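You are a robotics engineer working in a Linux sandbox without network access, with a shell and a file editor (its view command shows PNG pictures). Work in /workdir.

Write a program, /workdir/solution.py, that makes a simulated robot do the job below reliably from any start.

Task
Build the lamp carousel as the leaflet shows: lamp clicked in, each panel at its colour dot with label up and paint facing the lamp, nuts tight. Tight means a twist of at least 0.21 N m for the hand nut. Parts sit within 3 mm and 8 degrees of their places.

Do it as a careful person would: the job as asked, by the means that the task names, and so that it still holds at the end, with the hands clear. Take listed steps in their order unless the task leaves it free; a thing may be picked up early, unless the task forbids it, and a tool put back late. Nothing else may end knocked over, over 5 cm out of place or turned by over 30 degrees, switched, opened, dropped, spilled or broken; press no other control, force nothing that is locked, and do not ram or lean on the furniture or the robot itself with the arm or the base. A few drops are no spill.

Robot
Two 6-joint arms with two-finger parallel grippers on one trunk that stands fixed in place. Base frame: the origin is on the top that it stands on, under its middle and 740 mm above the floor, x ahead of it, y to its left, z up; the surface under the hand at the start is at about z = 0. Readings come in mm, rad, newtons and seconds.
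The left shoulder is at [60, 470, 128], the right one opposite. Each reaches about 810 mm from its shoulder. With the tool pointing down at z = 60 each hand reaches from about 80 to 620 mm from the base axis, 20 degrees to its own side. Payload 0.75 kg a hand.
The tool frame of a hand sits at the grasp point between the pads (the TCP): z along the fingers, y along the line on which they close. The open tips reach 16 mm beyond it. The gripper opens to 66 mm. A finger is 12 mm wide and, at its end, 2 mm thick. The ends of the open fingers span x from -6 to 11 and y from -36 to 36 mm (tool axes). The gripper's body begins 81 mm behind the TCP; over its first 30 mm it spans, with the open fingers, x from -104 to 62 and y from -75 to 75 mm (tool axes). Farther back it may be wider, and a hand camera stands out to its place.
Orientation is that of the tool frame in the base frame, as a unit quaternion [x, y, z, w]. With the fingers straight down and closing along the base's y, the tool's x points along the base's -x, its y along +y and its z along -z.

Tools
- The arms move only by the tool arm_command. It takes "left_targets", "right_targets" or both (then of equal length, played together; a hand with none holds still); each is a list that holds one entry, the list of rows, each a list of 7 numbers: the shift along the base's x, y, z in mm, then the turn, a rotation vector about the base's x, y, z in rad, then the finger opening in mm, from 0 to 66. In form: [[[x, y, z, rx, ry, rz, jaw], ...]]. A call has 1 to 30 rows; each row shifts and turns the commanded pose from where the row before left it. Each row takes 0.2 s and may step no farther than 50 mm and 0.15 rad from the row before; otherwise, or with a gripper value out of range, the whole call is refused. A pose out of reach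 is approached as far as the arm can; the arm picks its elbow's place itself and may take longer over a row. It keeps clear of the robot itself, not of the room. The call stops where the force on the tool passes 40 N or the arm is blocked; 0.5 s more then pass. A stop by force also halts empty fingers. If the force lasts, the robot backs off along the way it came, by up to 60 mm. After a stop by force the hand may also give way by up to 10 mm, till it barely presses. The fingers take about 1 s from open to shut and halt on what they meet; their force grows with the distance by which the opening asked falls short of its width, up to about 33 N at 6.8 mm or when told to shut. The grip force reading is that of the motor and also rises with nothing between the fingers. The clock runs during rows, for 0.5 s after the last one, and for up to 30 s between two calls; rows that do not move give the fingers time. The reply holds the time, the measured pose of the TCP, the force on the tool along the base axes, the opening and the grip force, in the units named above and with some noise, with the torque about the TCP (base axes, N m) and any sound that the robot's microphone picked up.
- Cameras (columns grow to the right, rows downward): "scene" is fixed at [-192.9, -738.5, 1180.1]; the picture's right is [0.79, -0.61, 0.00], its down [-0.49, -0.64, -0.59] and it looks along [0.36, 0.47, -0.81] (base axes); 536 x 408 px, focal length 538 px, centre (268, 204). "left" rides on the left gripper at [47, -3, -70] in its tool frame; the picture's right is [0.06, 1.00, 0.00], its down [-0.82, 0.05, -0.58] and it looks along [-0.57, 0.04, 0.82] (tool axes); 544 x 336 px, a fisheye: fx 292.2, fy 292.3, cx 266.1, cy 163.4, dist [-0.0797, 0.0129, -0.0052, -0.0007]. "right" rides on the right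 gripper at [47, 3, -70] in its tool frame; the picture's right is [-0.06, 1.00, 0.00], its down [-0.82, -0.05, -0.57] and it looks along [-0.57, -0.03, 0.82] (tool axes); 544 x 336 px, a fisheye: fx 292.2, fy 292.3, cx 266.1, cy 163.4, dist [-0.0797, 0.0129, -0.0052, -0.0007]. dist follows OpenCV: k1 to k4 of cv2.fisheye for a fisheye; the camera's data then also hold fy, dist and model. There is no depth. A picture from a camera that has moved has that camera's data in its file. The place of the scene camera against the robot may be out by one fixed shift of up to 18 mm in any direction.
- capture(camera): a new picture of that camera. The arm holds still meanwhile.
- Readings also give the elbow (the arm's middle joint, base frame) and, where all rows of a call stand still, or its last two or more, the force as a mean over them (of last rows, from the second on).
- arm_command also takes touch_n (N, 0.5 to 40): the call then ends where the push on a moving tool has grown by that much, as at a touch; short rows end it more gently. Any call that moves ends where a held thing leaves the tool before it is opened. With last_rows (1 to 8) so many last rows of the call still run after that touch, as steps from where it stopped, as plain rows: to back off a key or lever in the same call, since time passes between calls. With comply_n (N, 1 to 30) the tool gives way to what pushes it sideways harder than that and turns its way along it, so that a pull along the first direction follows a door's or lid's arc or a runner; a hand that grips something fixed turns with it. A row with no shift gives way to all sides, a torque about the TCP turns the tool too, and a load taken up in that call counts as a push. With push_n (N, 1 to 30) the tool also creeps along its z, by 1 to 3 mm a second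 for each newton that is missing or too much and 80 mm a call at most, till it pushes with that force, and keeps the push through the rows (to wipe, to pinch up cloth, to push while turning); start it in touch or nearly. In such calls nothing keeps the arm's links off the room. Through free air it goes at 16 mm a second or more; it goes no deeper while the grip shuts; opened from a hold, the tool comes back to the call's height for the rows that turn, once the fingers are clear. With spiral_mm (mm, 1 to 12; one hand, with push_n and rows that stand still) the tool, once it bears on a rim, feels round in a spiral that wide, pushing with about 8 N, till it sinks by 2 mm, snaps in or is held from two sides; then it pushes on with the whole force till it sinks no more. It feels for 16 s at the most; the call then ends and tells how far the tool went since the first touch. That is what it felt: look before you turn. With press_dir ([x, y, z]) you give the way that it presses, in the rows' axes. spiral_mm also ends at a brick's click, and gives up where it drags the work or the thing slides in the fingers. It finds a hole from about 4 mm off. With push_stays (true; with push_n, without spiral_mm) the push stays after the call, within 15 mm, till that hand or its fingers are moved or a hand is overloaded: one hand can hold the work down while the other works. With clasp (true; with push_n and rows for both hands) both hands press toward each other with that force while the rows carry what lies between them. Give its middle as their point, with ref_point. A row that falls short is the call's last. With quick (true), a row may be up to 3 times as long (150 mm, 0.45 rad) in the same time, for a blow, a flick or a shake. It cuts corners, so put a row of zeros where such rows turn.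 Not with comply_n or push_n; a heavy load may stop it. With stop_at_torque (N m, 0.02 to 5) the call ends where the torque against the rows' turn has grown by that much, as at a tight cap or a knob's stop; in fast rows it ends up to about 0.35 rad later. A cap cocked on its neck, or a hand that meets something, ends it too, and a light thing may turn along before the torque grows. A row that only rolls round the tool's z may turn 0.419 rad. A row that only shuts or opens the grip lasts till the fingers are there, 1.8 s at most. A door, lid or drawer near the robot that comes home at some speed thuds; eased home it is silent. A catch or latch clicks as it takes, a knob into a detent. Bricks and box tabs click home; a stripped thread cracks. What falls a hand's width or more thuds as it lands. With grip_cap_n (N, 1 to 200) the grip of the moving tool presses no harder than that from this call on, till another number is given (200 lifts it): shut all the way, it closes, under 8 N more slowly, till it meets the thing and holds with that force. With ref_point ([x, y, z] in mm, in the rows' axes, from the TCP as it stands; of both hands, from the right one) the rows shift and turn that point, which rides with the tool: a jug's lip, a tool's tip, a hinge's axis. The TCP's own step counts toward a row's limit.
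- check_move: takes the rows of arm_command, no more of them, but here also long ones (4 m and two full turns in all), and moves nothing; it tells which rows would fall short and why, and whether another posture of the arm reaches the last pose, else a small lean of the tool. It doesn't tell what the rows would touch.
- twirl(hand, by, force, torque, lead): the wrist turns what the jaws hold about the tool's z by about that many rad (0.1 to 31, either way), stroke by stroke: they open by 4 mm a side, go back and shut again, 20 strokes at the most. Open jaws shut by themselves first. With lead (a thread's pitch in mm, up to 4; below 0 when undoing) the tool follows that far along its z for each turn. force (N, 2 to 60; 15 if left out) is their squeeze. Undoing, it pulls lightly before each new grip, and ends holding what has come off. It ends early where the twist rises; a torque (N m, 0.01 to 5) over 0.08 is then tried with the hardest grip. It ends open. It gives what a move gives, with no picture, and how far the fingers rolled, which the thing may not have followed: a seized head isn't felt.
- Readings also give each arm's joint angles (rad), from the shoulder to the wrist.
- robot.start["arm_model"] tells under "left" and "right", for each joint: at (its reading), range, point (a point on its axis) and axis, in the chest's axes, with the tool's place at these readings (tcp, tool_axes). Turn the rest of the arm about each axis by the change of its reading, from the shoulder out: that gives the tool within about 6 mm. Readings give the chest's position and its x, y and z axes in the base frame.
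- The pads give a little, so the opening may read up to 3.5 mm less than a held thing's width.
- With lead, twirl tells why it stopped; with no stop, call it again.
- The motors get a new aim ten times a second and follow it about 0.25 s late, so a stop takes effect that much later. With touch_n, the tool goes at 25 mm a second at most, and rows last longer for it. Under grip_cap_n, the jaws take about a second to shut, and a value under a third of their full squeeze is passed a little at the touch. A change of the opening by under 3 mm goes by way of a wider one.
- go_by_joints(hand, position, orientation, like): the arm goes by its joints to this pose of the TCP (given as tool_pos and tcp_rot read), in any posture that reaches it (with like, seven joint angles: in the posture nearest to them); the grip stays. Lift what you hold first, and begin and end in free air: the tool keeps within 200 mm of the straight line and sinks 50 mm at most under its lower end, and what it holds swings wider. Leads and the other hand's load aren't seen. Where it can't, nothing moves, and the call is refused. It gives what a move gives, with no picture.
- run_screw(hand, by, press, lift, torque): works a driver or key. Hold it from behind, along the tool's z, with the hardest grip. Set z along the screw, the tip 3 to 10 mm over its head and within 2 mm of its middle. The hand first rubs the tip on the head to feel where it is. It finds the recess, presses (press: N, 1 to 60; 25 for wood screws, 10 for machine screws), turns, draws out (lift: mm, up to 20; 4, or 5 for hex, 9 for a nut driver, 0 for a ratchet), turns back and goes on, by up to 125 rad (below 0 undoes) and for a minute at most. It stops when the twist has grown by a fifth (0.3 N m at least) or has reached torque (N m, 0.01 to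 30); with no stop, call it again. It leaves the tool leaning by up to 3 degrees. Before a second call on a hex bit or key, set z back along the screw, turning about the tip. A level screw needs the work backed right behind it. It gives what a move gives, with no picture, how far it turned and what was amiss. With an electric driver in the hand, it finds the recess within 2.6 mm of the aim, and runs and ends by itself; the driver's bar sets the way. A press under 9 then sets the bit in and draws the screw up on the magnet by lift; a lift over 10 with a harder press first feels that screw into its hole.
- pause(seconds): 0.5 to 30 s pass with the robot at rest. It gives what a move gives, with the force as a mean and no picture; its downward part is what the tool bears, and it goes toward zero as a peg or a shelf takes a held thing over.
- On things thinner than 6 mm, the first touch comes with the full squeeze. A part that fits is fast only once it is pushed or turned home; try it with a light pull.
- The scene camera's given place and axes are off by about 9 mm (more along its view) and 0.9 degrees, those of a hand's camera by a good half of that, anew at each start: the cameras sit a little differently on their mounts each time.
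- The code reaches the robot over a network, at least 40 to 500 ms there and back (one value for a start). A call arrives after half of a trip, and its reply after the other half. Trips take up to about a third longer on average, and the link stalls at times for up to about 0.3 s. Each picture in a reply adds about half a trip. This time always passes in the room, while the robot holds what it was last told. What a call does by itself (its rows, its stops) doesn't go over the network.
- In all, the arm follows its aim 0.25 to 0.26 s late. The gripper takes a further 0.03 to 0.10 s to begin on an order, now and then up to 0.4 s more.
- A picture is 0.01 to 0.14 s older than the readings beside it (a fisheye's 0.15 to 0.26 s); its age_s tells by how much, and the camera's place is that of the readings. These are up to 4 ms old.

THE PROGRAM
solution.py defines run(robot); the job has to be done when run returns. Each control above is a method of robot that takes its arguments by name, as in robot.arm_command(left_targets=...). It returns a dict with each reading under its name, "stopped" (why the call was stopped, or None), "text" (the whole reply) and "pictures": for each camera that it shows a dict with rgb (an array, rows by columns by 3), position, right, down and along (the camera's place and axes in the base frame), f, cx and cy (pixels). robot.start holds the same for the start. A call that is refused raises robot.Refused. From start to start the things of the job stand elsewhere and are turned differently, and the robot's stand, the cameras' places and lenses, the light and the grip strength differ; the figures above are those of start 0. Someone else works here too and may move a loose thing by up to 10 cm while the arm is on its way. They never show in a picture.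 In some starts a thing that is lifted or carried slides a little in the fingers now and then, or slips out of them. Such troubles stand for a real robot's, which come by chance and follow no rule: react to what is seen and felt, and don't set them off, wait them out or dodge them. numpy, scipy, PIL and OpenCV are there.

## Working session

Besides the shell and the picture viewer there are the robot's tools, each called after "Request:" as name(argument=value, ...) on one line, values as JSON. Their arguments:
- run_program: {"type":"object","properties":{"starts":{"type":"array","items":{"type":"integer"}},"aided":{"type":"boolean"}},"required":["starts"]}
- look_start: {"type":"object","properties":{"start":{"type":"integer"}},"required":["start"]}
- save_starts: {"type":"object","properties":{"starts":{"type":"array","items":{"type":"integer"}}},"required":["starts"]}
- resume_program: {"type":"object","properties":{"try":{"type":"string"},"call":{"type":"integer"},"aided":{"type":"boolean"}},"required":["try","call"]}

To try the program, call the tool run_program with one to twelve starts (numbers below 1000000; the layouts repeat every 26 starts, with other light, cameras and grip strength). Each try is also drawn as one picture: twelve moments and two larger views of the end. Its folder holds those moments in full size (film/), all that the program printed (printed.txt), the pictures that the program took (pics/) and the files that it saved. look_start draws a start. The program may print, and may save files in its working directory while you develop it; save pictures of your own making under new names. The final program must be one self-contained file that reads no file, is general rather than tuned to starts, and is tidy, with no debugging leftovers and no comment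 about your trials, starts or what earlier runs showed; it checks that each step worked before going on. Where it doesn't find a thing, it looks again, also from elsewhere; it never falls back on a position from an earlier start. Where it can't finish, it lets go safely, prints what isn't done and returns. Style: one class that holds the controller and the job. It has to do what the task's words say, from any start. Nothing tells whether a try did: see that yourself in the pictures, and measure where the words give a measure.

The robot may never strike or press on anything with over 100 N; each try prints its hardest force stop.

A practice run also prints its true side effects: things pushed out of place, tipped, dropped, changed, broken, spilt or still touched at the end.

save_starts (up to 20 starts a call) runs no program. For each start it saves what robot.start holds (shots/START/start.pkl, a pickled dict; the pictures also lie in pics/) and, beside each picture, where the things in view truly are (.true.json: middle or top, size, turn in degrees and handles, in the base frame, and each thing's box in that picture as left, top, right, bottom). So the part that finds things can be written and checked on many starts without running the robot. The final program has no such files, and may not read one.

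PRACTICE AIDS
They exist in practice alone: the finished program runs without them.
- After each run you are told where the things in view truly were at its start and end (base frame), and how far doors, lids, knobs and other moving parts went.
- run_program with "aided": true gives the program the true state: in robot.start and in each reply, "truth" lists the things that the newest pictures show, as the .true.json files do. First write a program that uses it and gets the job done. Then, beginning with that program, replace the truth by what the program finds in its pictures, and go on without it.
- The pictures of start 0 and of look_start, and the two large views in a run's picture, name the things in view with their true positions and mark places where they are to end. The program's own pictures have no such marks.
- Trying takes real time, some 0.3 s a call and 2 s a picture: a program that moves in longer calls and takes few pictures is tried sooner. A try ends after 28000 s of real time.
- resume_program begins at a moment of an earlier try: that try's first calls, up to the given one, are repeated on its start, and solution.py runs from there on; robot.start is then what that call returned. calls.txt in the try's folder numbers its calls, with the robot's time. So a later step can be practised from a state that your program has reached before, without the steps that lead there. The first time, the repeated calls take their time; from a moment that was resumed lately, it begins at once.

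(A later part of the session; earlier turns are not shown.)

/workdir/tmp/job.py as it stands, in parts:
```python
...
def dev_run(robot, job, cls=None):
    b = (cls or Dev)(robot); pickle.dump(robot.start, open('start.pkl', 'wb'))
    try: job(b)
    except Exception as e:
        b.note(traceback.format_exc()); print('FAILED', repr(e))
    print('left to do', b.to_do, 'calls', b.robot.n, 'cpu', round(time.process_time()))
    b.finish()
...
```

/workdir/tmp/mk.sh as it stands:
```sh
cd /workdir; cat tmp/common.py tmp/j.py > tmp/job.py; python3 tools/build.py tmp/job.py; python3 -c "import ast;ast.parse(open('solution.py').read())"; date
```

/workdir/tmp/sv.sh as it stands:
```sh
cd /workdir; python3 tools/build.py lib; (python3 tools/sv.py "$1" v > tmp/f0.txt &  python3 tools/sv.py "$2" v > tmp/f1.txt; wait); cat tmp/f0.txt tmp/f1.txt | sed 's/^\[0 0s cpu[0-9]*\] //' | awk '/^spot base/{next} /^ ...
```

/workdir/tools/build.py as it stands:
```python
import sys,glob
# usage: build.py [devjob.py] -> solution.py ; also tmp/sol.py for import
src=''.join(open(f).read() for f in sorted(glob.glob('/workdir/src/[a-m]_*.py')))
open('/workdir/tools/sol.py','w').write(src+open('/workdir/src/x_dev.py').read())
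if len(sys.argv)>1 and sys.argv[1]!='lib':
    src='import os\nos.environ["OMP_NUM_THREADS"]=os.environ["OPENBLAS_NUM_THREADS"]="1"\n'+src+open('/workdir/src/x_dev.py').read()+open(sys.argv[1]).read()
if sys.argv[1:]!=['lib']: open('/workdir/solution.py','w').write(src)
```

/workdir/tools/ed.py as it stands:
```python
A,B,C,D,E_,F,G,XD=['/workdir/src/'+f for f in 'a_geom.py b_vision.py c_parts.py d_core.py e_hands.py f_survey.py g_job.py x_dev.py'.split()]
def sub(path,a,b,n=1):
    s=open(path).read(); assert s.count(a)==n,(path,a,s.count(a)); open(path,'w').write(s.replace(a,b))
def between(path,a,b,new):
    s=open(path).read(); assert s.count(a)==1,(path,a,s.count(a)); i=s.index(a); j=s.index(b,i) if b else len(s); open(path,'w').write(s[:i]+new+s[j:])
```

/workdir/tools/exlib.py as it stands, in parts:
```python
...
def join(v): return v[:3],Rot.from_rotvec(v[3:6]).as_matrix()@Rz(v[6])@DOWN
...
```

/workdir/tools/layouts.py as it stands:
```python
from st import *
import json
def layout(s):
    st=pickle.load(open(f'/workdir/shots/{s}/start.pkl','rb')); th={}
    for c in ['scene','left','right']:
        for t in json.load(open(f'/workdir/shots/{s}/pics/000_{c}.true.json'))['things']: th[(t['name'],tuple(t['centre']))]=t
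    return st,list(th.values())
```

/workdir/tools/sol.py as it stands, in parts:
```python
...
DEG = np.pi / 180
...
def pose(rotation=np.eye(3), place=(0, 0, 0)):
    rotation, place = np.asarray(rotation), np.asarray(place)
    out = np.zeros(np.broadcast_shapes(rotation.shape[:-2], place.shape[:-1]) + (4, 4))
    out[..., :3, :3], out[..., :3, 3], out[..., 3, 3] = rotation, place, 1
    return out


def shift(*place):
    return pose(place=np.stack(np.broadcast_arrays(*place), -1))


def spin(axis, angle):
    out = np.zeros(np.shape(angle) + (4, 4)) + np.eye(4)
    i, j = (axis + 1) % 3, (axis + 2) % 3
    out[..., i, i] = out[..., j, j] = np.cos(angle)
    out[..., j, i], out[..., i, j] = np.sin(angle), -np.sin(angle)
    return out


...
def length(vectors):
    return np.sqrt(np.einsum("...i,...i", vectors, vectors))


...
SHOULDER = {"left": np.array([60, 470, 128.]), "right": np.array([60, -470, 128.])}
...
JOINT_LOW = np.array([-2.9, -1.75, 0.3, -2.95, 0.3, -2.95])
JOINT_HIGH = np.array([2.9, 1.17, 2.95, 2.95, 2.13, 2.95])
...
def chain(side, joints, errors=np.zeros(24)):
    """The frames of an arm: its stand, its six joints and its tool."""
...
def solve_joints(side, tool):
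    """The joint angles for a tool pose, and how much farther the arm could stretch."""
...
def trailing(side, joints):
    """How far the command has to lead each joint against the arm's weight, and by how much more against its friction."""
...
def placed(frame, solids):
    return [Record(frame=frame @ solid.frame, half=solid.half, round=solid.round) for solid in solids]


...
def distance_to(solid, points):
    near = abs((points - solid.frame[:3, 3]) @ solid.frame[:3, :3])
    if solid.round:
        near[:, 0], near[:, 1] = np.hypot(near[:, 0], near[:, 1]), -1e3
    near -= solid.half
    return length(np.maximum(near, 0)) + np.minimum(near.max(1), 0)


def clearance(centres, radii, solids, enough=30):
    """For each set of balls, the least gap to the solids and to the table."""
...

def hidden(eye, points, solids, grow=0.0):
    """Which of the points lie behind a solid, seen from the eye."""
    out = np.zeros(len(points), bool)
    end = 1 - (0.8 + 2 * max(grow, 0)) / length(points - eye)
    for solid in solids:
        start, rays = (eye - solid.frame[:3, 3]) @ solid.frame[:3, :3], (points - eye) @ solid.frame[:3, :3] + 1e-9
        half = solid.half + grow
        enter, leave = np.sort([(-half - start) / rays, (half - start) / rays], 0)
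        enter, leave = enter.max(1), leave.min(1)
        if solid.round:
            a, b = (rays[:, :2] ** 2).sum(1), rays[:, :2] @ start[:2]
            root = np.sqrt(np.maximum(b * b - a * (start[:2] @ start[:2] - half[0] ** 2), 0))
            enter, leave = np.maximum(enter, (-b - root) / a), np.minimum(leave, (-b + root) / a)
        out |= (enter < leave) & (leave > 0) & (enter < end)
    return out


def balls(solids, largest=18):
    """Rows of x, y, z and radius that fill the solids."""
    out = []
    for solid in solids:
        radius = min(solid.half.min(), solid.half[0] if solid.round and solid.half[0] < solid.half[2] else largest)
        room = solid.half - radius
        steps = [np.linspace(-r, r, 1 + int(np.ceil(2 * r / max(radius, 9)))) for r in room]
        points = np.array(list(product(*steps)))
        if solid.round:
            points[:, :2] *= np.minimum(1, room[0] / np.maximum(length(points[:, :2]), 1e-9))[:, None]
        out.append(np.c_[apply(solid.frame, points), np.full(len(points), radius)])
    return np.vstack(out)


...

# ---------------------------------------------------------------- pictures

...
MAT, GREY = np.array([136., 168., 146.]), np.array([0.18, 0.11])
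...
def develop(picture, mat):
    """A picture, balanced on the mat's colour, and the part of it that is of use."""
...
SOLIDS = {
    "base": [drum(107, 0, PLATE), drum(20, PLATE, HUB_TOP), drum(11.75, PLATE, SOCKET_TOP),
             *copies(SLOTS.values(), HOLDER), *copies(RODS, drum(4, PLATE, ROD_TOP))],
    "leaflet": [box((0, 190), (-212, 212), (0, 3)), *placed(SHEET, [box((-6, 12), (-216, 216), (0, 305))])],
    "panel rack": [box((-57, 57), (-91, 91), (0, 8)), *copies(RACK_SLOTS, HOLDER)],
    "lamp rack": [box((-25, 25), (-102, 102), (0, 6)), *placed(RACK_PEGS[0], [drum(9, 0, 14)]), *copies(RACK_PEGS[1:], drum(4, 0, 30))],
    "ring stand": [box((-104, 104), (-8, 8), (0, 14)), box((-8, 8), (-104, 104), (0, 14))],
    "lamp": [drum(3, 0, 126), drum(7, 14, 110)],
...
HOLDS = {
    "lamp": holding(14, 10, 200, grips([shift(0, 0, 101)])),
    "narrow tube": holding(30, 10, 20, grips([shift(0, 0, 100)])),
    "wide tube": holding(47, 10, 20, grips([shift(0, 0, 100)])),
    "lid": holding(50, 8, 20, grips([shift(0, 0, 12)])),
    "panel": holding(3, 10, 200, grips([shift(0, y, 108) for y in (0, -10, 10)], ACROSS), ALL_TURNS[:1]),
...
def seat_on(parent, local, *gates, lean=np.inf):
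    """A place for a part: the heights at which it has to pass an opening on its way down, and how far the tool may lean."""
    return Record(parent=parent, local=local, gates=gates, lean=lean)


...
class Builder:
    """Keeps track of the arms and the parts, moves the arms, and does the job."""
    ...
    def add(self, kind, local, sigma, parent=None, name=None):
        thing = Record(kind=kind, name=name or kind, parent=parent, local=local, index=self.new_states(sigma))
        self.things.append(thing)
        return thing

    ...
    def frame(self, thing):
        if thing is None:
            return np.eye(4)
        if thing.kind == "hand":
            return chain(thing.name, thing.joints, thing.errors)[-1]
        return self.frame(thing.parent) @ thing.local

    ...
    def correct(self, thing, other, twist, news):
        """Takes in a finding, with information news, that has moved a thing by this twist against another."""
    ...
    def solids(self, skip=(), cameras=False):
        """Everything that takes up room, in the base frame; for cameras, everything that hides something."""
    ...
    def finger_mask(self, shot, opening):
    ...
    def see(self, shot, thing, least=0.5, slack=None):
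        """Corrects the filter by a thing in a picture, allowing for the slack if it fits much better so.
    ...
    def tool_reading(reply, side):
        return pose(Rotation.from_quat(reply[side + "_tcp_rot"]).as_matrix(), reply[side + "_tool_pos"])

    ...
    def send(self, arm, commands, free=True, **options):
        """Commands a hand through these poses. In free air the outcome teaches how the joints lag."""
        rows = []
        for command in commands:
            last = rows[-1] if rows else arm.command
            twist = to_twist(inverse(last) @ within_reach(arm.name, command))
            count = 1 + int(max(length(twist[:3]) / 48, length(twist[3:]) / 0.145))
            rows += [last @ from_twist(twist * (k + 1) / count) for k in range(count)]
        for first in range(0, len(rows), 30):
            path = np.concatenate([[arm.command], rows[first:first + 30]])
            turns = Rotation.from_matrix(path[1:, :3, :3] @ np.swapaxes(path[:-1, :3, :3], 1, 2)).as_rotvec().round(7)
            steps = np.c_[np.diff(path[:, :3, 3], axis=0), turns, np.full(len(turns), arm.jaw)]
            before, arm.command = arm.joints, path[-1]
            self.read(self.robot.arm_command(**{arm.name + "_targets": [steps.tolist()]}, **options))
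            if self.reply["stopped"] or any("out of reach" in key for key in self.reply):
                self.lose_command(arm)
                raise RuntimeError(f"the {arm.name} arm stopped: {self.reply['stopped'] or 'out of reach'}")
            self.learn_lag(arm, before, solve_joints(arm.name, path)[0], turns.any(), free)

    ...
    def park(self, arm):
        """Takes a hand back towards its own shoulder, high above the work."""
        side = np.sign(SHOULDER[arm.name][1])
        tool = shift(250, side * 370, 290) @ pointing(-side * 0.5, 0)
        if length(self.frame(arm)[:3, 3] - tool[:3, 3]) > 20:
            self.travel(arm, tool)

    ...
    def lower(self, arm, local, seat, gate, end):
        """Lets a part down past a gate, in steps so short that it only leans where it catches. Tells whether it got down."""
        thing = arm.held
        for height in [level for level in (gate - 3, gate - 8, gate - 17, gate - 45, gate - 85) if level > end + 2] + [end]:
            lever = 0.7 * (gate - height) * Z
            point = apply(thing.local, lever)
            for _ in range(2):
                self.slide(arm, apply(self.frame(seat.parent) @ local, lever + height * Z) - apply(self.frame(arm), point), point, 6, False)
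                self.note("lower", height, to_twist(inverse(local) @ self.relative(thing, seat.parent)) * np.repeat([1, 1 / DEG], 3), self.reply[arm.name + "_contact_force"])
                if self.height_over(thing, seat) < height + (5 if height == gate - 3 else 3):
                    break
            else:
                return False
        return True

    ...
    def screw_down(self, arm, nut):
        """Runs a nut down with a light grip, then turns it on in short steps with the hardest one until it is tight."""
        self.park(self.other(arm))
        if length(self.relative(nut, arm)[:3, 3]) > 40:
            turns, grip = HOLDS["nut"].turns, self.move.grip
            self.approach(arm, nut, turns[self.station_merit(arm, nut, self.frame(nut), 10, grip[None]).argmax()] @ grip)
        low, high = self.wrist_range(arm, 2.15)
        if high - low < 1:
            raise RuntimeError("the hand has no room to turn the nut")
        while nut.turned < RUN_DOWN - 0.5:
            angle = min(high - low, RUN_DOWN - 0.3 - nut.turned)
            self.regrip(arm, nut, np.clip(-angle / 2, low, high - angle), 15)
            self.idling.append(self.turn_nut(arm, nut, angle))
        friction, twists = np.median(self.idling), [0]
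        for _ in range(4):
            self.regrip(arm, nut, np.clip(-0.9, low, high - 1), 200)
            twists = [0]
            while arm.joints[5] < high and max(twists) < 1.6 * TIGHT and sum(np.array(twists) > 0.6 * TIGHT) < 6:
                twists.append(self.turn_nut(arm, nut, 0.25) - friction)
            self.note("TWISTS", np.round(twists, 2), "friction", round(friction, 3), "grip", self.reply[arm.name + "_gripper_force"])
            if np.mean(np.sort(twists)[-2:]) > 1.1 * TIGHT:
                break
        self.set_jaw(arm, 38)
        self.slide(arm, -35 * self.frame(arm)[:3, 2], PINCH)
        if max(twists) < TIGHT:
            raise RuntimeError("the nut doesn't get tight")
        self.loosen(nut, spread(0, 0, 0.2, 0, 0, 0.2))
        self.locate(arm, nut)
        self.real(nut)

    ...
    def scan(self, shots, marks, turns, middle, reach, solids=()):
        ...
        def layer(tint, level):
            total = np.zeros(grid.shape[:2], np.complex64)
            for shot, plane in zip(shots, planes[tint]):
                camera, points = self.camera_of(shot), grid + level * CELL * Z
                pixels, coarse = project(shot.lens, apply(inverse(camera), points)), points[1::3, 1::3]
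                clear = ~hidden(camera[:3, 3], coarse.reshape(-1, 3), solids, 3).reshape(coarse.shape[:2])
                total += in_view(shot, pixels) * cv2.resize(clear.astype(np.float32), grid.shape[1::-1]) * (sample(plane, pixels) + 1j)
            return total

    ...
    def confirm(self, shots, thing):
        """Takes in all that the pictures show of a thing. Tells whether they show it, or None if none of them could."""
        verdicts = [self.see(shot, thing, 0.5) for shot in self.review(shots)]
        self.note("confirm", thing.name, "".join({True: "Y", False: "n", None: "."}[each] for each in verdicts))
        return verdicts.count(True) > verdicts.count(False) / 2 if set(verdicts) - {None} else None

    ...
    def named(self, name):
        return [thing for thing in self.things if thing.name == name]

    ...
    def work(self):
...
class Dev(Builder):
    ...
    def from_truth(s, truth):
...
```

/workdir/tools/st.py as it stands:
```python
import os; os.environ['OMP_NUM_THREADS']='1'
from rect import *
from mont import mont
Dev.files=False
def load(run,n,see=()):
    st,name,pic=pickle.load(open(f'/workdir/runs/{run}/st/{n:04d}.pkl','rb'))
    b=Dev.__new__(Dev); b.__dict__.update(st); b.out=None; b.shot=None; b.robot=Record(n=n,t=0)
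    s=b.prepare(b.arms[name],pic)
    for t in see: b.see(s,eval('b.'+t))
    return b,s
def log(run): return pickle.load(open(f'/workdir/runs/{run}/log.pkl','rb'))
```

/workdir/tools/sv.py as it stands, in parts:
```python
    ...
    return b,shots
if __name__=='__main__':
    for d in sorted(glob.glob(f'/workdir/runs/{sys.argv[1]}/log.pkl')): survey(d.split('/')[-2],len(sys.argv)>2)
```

```bash
cd /workdir; cat > tmp/e.py <<'E'
from ed import *
between(A,'def hidden(eye','def balls(','''def hidden(eye, points, solids, grow=0.0):
    """Which of the points lie behind a solid, seen from the eye."""
    out, sight = np.zeros(len(points), bool), (points - eye).T
    end = 1 - (0.8 + 2 * max(grow, 0)) / length(sight.T)
    for solid in solids:
        start, rays = (eye - solid.frame[:3, 3]) @ solid.frame[:3, :3], solid.frame[:3, :3].T @ sight + 1e-9
        half = solid.half + grow
        middle, depth = -start[:, None] / rays, abs(half[:, None] / rays)
        enter, leave = (middle - depth).max(0), (middle + depth).min(0)
        if solid.round:
            a, b = rays[0] ** 2 + rays[1] ** 2, start[:2] @ rays[:2]
            root = np.sqrt(np.maximum(b * b - a * (start[:2] @ start[:2] - half[0] ** 2), 0))
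            enter, leave = np.maximum(enter, (-b - root) / a), np.minimum(leave, (-b + root) / a)
        out |= (enter < leave) & (leave > 0) & (enter < end)
    return out


''')
sub(F,'points[1::3, 1::3]','points[2::4, 2::4]')
sub(F,'verdicts = [self.see(shot, thing, 0.5) for','verdicts = [self.see(shot, thing, 0.6 if thing.kind == "nut" else 0.5) for')
E
PYTHONPATH=tools python3 tmp/e.py; bash tmp/sv.sh "020_start2[67]" "020_start4[04]"
```

```text
020_start26 look_at cpu18  leaf 0.82 ring 0.91 ring 0.78 pane 0.82 lamp 0.71 wide 0.79 narr 0.8 lid 0.93 | nut 0.91 [58.-254. 0.97 0.92 0.96 1.00 | nut 0.89 [-50.-106. 0.56 0.22 0.83 0.89 0.88 0.95 | nut 0.81 [-50.-338. 0.92 0.55
020_start27 ok cpu35  leaf 0.87 ring 0.89 ring 0.68 pane 0.72 lamp 0.69 wide 0.72 narr 0.81 lid 0.83 | nut 0.95 [78.-122. 0.90 1.00 0.93 0.97 1.00 1.00 | nut 0.92 [186.-330. 0.99 1.00 | nut 0.92 [82.-182. 0.88 0.99 0.95 0.86 0.75
020_start40 look_at cpu18  leaf 0.88 ring 0.89 ring 0.72 pane 0.79 lamp 0.72 wide 0.77 narr 0.74 lid 0.93 | nut 0.9 [286.-262. 0.82 0.99 0.97 | nut 0.89 [106.-306. 0.98 0.85 | nut 0.9 [98.-166. 0.93 0.99 1.00 1.00 0.98 0.95
020_start44 ok cpu35  leaf 0.89 ring 0.87 ring 0.66 pane 0.7 lamp 0.72 wide 0.63 narr 0.8 lid 0.8 | nut 0.94 [206.-298. 1.00 1.00 1.00 | nut 0.92 [266.-262. 0.99 0.86 0.94 | nut 0.92 [90.-190. 0.87 0.96 0.92 0.84 0.78
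```

```bash
cd /workdir; python3 - <<'E'
import sys; sys.path.insert(0,'tools')
from layouts import layout
st,tr=layout(14)
for t in tr: print(t['name'],t['centre'],t['size'],t['yaw'])
E
cat tmp/feas.py | head -40
```

```text
carousel base [287.0, -61.0, 77.0] [216.0, 216.0, 153.0] -86.0
red exposure panel [213.0, 221.0, 68.0] [50.0, 3.0, 120.0] -60.0
yellow exposure panel [116.0, 237.0, 68.0] [50.0, 3.0, 120.0] -60.0
blue exposure panel [178.0, 130.0, 68.0] [50.0, 3.0, 120.0] -60.0
orange exposure panel [244.0, 167.0, 68.0] [50.0, 3.0, 120.0] -60.0
green exposure panel [150.0, 185.0, 68.0] [50.0, 3.0, 120.0] -60.0
purple exposure panel [182.0, 275.0, 68.0] [50.0, 3.0, 120.0] -60.0
narrow filter tube [258.0, -503.0, 57.0] [30.0, 30.0, 114.0] -62.0
wide filter tube [470.0, -444.0, 57.0] [47.0, 47.0, 114.0] -123.0
filter lid [179.0, -299.0, 9.0] [50.0, 50.0, 17.0] -10.0
spacer tube [387.0, -271.0, 67.0] [14.0, 14.0, 122.0] -86.0
spacer tube [391.0, -323.0, 67.0] [14.0, 14.0, 122.0] -86.0
spacer tube [395.0, -375.0, 67.0] [14.0, 14.0, 122.0] -86.0
top ring [439.0, 222.0, 17.0] [208.0, 208.0, 6.0] -80.0
xenon lamp [384.0, -219.0, 69.0] [14.0, 14.0, 126.0] -86.0
hand nut [102.0, -166.0, 8.0] [28.0, 28.0, 16.0] -23.0
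import sys; sys.path.insert(0,'/workdir/tools')
from layouts import *
Dev.quiet=True
for s in range(int(sys.argv[1]),26,2):
    st,tr=layout(s); b=Dev(Record(start=st))
    try: b.from_truth(tr)
    except KeyError as e: print(s,'missing',e); continue
    for c,p in b.panels.items(): p.name=c+' panel'
    for xy in [(150,-230),(110,-190),(190,-190)][:3-len(b.nuts)]: b.add('nut',shift(*xy,0),np.ones(6))
    for t in b.things: t.seat=seat_on(t.parent,t.local,{'lamp': 14, 'spacer': 30, 'panel': 16}.get(t.kind, 0))
    t0=time.time(); out=[]
    def carry(thing,seat,stops):
        m=b.plan(thing,seat,stops); out.append(thing.name[:3]+f":{m.arm.name[0].upper()}{round(np.arccos(-m.grip[2,2]*.99999)/DEG)}({m.merit:.2f})")
        thing.parent,thing.local,thing.seat=m.seat.parent,m.seat.local,m.seat
    b.carry=carry; b.survey=lambda:None
    try: b.build()
    except RuntimeError as e: out.append(str(e))
    print(s,f'{time.time()-t0:.0f}s',' '.join(out).replace('(0.','(.'),flush=True)
```

```bash
cd /workdir; cat > tools/dry.py <<'E'
# dry.py layouts... : the whole job against an ideal kinematic stand-in, to catch code errors and planning dead ends
import sys; sys.path.insert(0,'/workdir/tools')
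from layouts import *
class Mock:
    Refused=KeyError
    def __init__(s,st):
        s.start=st; s.cmd={k:Builder.tool_reading(st,k) for k in SHOULDER}; s.q={k:solve_joints(k,s.cmd[k])[0] for k in SHOULDER}; s.w={k:66. for k in SHOULDER}; s.frozen=False; s.width=0; s.t=0; s.twist=0.06
    def reply(s):
        r={'stopped':None,'text':'','time_s':s.t,'heard':'snap'}
        for k in SHOULDER:
            T=chain(k,s.q[k])[-1]; r.update({k+'_tool_pos':T[:3,3].tolist(),k+'_tcp_rot':Rotation.from_matrix(T[:3,:3]).as_quat().tolist(),k+'_width':s.w[k],k+'_gripper_force':0,k+'_contact_force':[0,0,0],k+'_torque':[0,0,s.twist]})
        return r
    def arm_command(s,**kw):
        for k in SHOULDER:
            rows=kw.get(k+'_targets',[[]])[0]; assert len(rows)<=30
            for row in rows:
                assert length(np.array(row[:3]))<=50 and length(np.array(row[3:6]))<=0.15,row
                s.cmd[k]=pose(Rotation.from_rotvec(row[3:6]).as_matrix()@s.cmd[k][:3,:3],s.cmd[k][:3,3]+row[:3]); a,m=solve_joints(k,s.cmd[k]); s.t+=0.2
                if m<0.8 or (a<JOINT_LOW-0.02).any() or (a>JOINT_HIGH+0.02).any(): s.bad.append((k,a.round(2).tolist(),round(m,1)))
                sag,fr=trailing(k,a)
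                if not s.frozen: s.q[k]=np.clip(s.q[k],a-sag-fr,a-sag+fr)
                s.w[k]=row[6] if row[6]>0 else s.width
        s.t+=0.7; return s.reply()
    def go_by_joints(s,hand,position,orientation): return s.reply()
    def capture(s,camera): s.t+=0.4; return {}
class Dry(Dev):
    def snap(s,arm): s.robot.capture(camera=arm.name); return Record(arm=arm)
    def see(s,shot,thing,*a,**k):
        s.correct(thing,shot.arm.camera,np.zeros(6),np.diag(np.repeat([0.6,0.006],3)**-2.)); return True
    def shut_on(s,arm,thing,force): s.robot.r.width=HOLDS[thing.kind].width-0.5; Dev.shut_on(s,arm,thing,force)
    def slide(s,arm,way,*a,**k):
        s.robot.r.frozen=sys._getframe(1).f_code.co_name=='bites'; Dev.slide(s,arm,way,*a,**k); s.robot.r.frozen=False
    def turn_nut(s,arm,nut,angle): s.robot.r.twist=0.06+np.clip(0.6*(nut.turned+angle-38),0,0.28); return Dev.turn_nut(s,arm,nut,angle)
    def survey(s): pass
    def real(s,t): pass
    def note(s,*a):
        if a[0]=='===': s.story.append(f'{a[1][:3]}:{a[2][0].upper()}{a[6]}({a[4]:.2f})'.replace('(0.','(.'))
        if a[0]=='MISHAP': s.story.append(f'!!{a[1]}'); raise LookupError(traceback.format_exc() if s.loud else 'mishap')
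        if a[0]=='travel' and a[-1]: s.story.append('~')
        if s.loud: Dev.note(s,*a)
    def watch(s,*a):
        r=Dev.watch(s,*a)
        if not r: s.story.append('(no watch)')
        return r
def setup(k,loud=False):
    st,tr=layout(k); m=Mock(st); m.bad=[]; b=Dry(m); b.story=[]; b.loud=loud; b.from_truth(tr)
    for arm in b.arms.values():
        s=develop(st['pictures'][arm.name],MAT); s.arm=arm; arm.window=Record(lens=s.lens,free=s.free&~b.finger_mask(s,66))
    b.stand=b.add('ring stand',shift(0,0,-14)@b.ring.local@spin(2,45*DEG),np.zeros(6))
    pts=np.vstack([balls(placed(b.frame(t),SOLIDS[t.kind])) for t in b.things])
    for x in range(380,600,10):
        fr=shift(x,b.base.local[1,3]-75,0)
        if min((distance_to(so,pts[:,:3])-pts[:,3]).min() for so in placed(fr,SOLIDS['leaflet']))>25 and x>b.base.local[0,3]+143: break
    b.add('leaflet',fr,np.zeros(6))
    while len(b.named('nut'))<3:
        p=b.rng.uniform((50,-350,0),(300,-150,0))
        if clearance((p+13*Z)[None,None],0,b.solids(),60)[0]>12.9 and min(distance_to(so,(p+13*Z)[None])[0] for so in b.solids())>45: b.add('nut',pose(place=p),(2,2,.02,1e-4,1e-4,.1)).seat=seat_on(None,pose(place=p),0)
    return b,m
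if __name__=='__main__':
  for k in map(int,[a for a in sys.argv[1:] if a.isdigit()]):
    t0=time.process_time(); b,m=setup(k,'v' in sys.argv); Dev.quiet=not b.loud
    for arm in b.arms.values(): b.park(arm)
    b.work(); print(k,f'cpu{time.process_time()-t0:.0f} calls {b.robot.n} t{m.t:.0f}',' '.join(b.story),'BAD',len(m.bad),m.bad[:2],flush=True)
E
python3 tools/build.py lib; time python3 tools/dry.py 14
```

```text
The carousel is built.
14 cpu120 calls 733 t1362 lam:R0(1.00) nar:R8(.98) wid:R8(.98) lid:R0(.40) blu:L8(.97) yel:L24(.74) red:L0(.48) red:R0(.81) (no watch) ora:L0(.91) gre:L20(.26) pur:L40(.36) spa:R32(.28) spa:R16(.57) spa:R0(.67) rin:L0(.86) nut:R8(.08) nut:R0(.51) nut:R0(.44) BAD 0 []
real	2m2.333s
user	2m0.744s
sys	0m0.980s
```

```bash
cd /workdir; df -h . | tail -1; du -sh runs/020_start40 runs/020_start40/* | head -20; du -sh runs; cat > tmp/j.py <<'E'


def run(robot):
    dev_run(robot, lambda b: b.work())
E
bash tmp/mk.sh; cp tools/sol.py /tmp/sol_copy.py; (nohup nice -n 19 python3 tools/dry.py $(seq 0 25) > tmp/dry.txt 2>&1 &)
```

```text
/dev/vda        252G  5.9G   76G   8% /
296M	runs/020_start40
4.5G	runs
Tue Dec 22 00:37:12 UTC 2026
```

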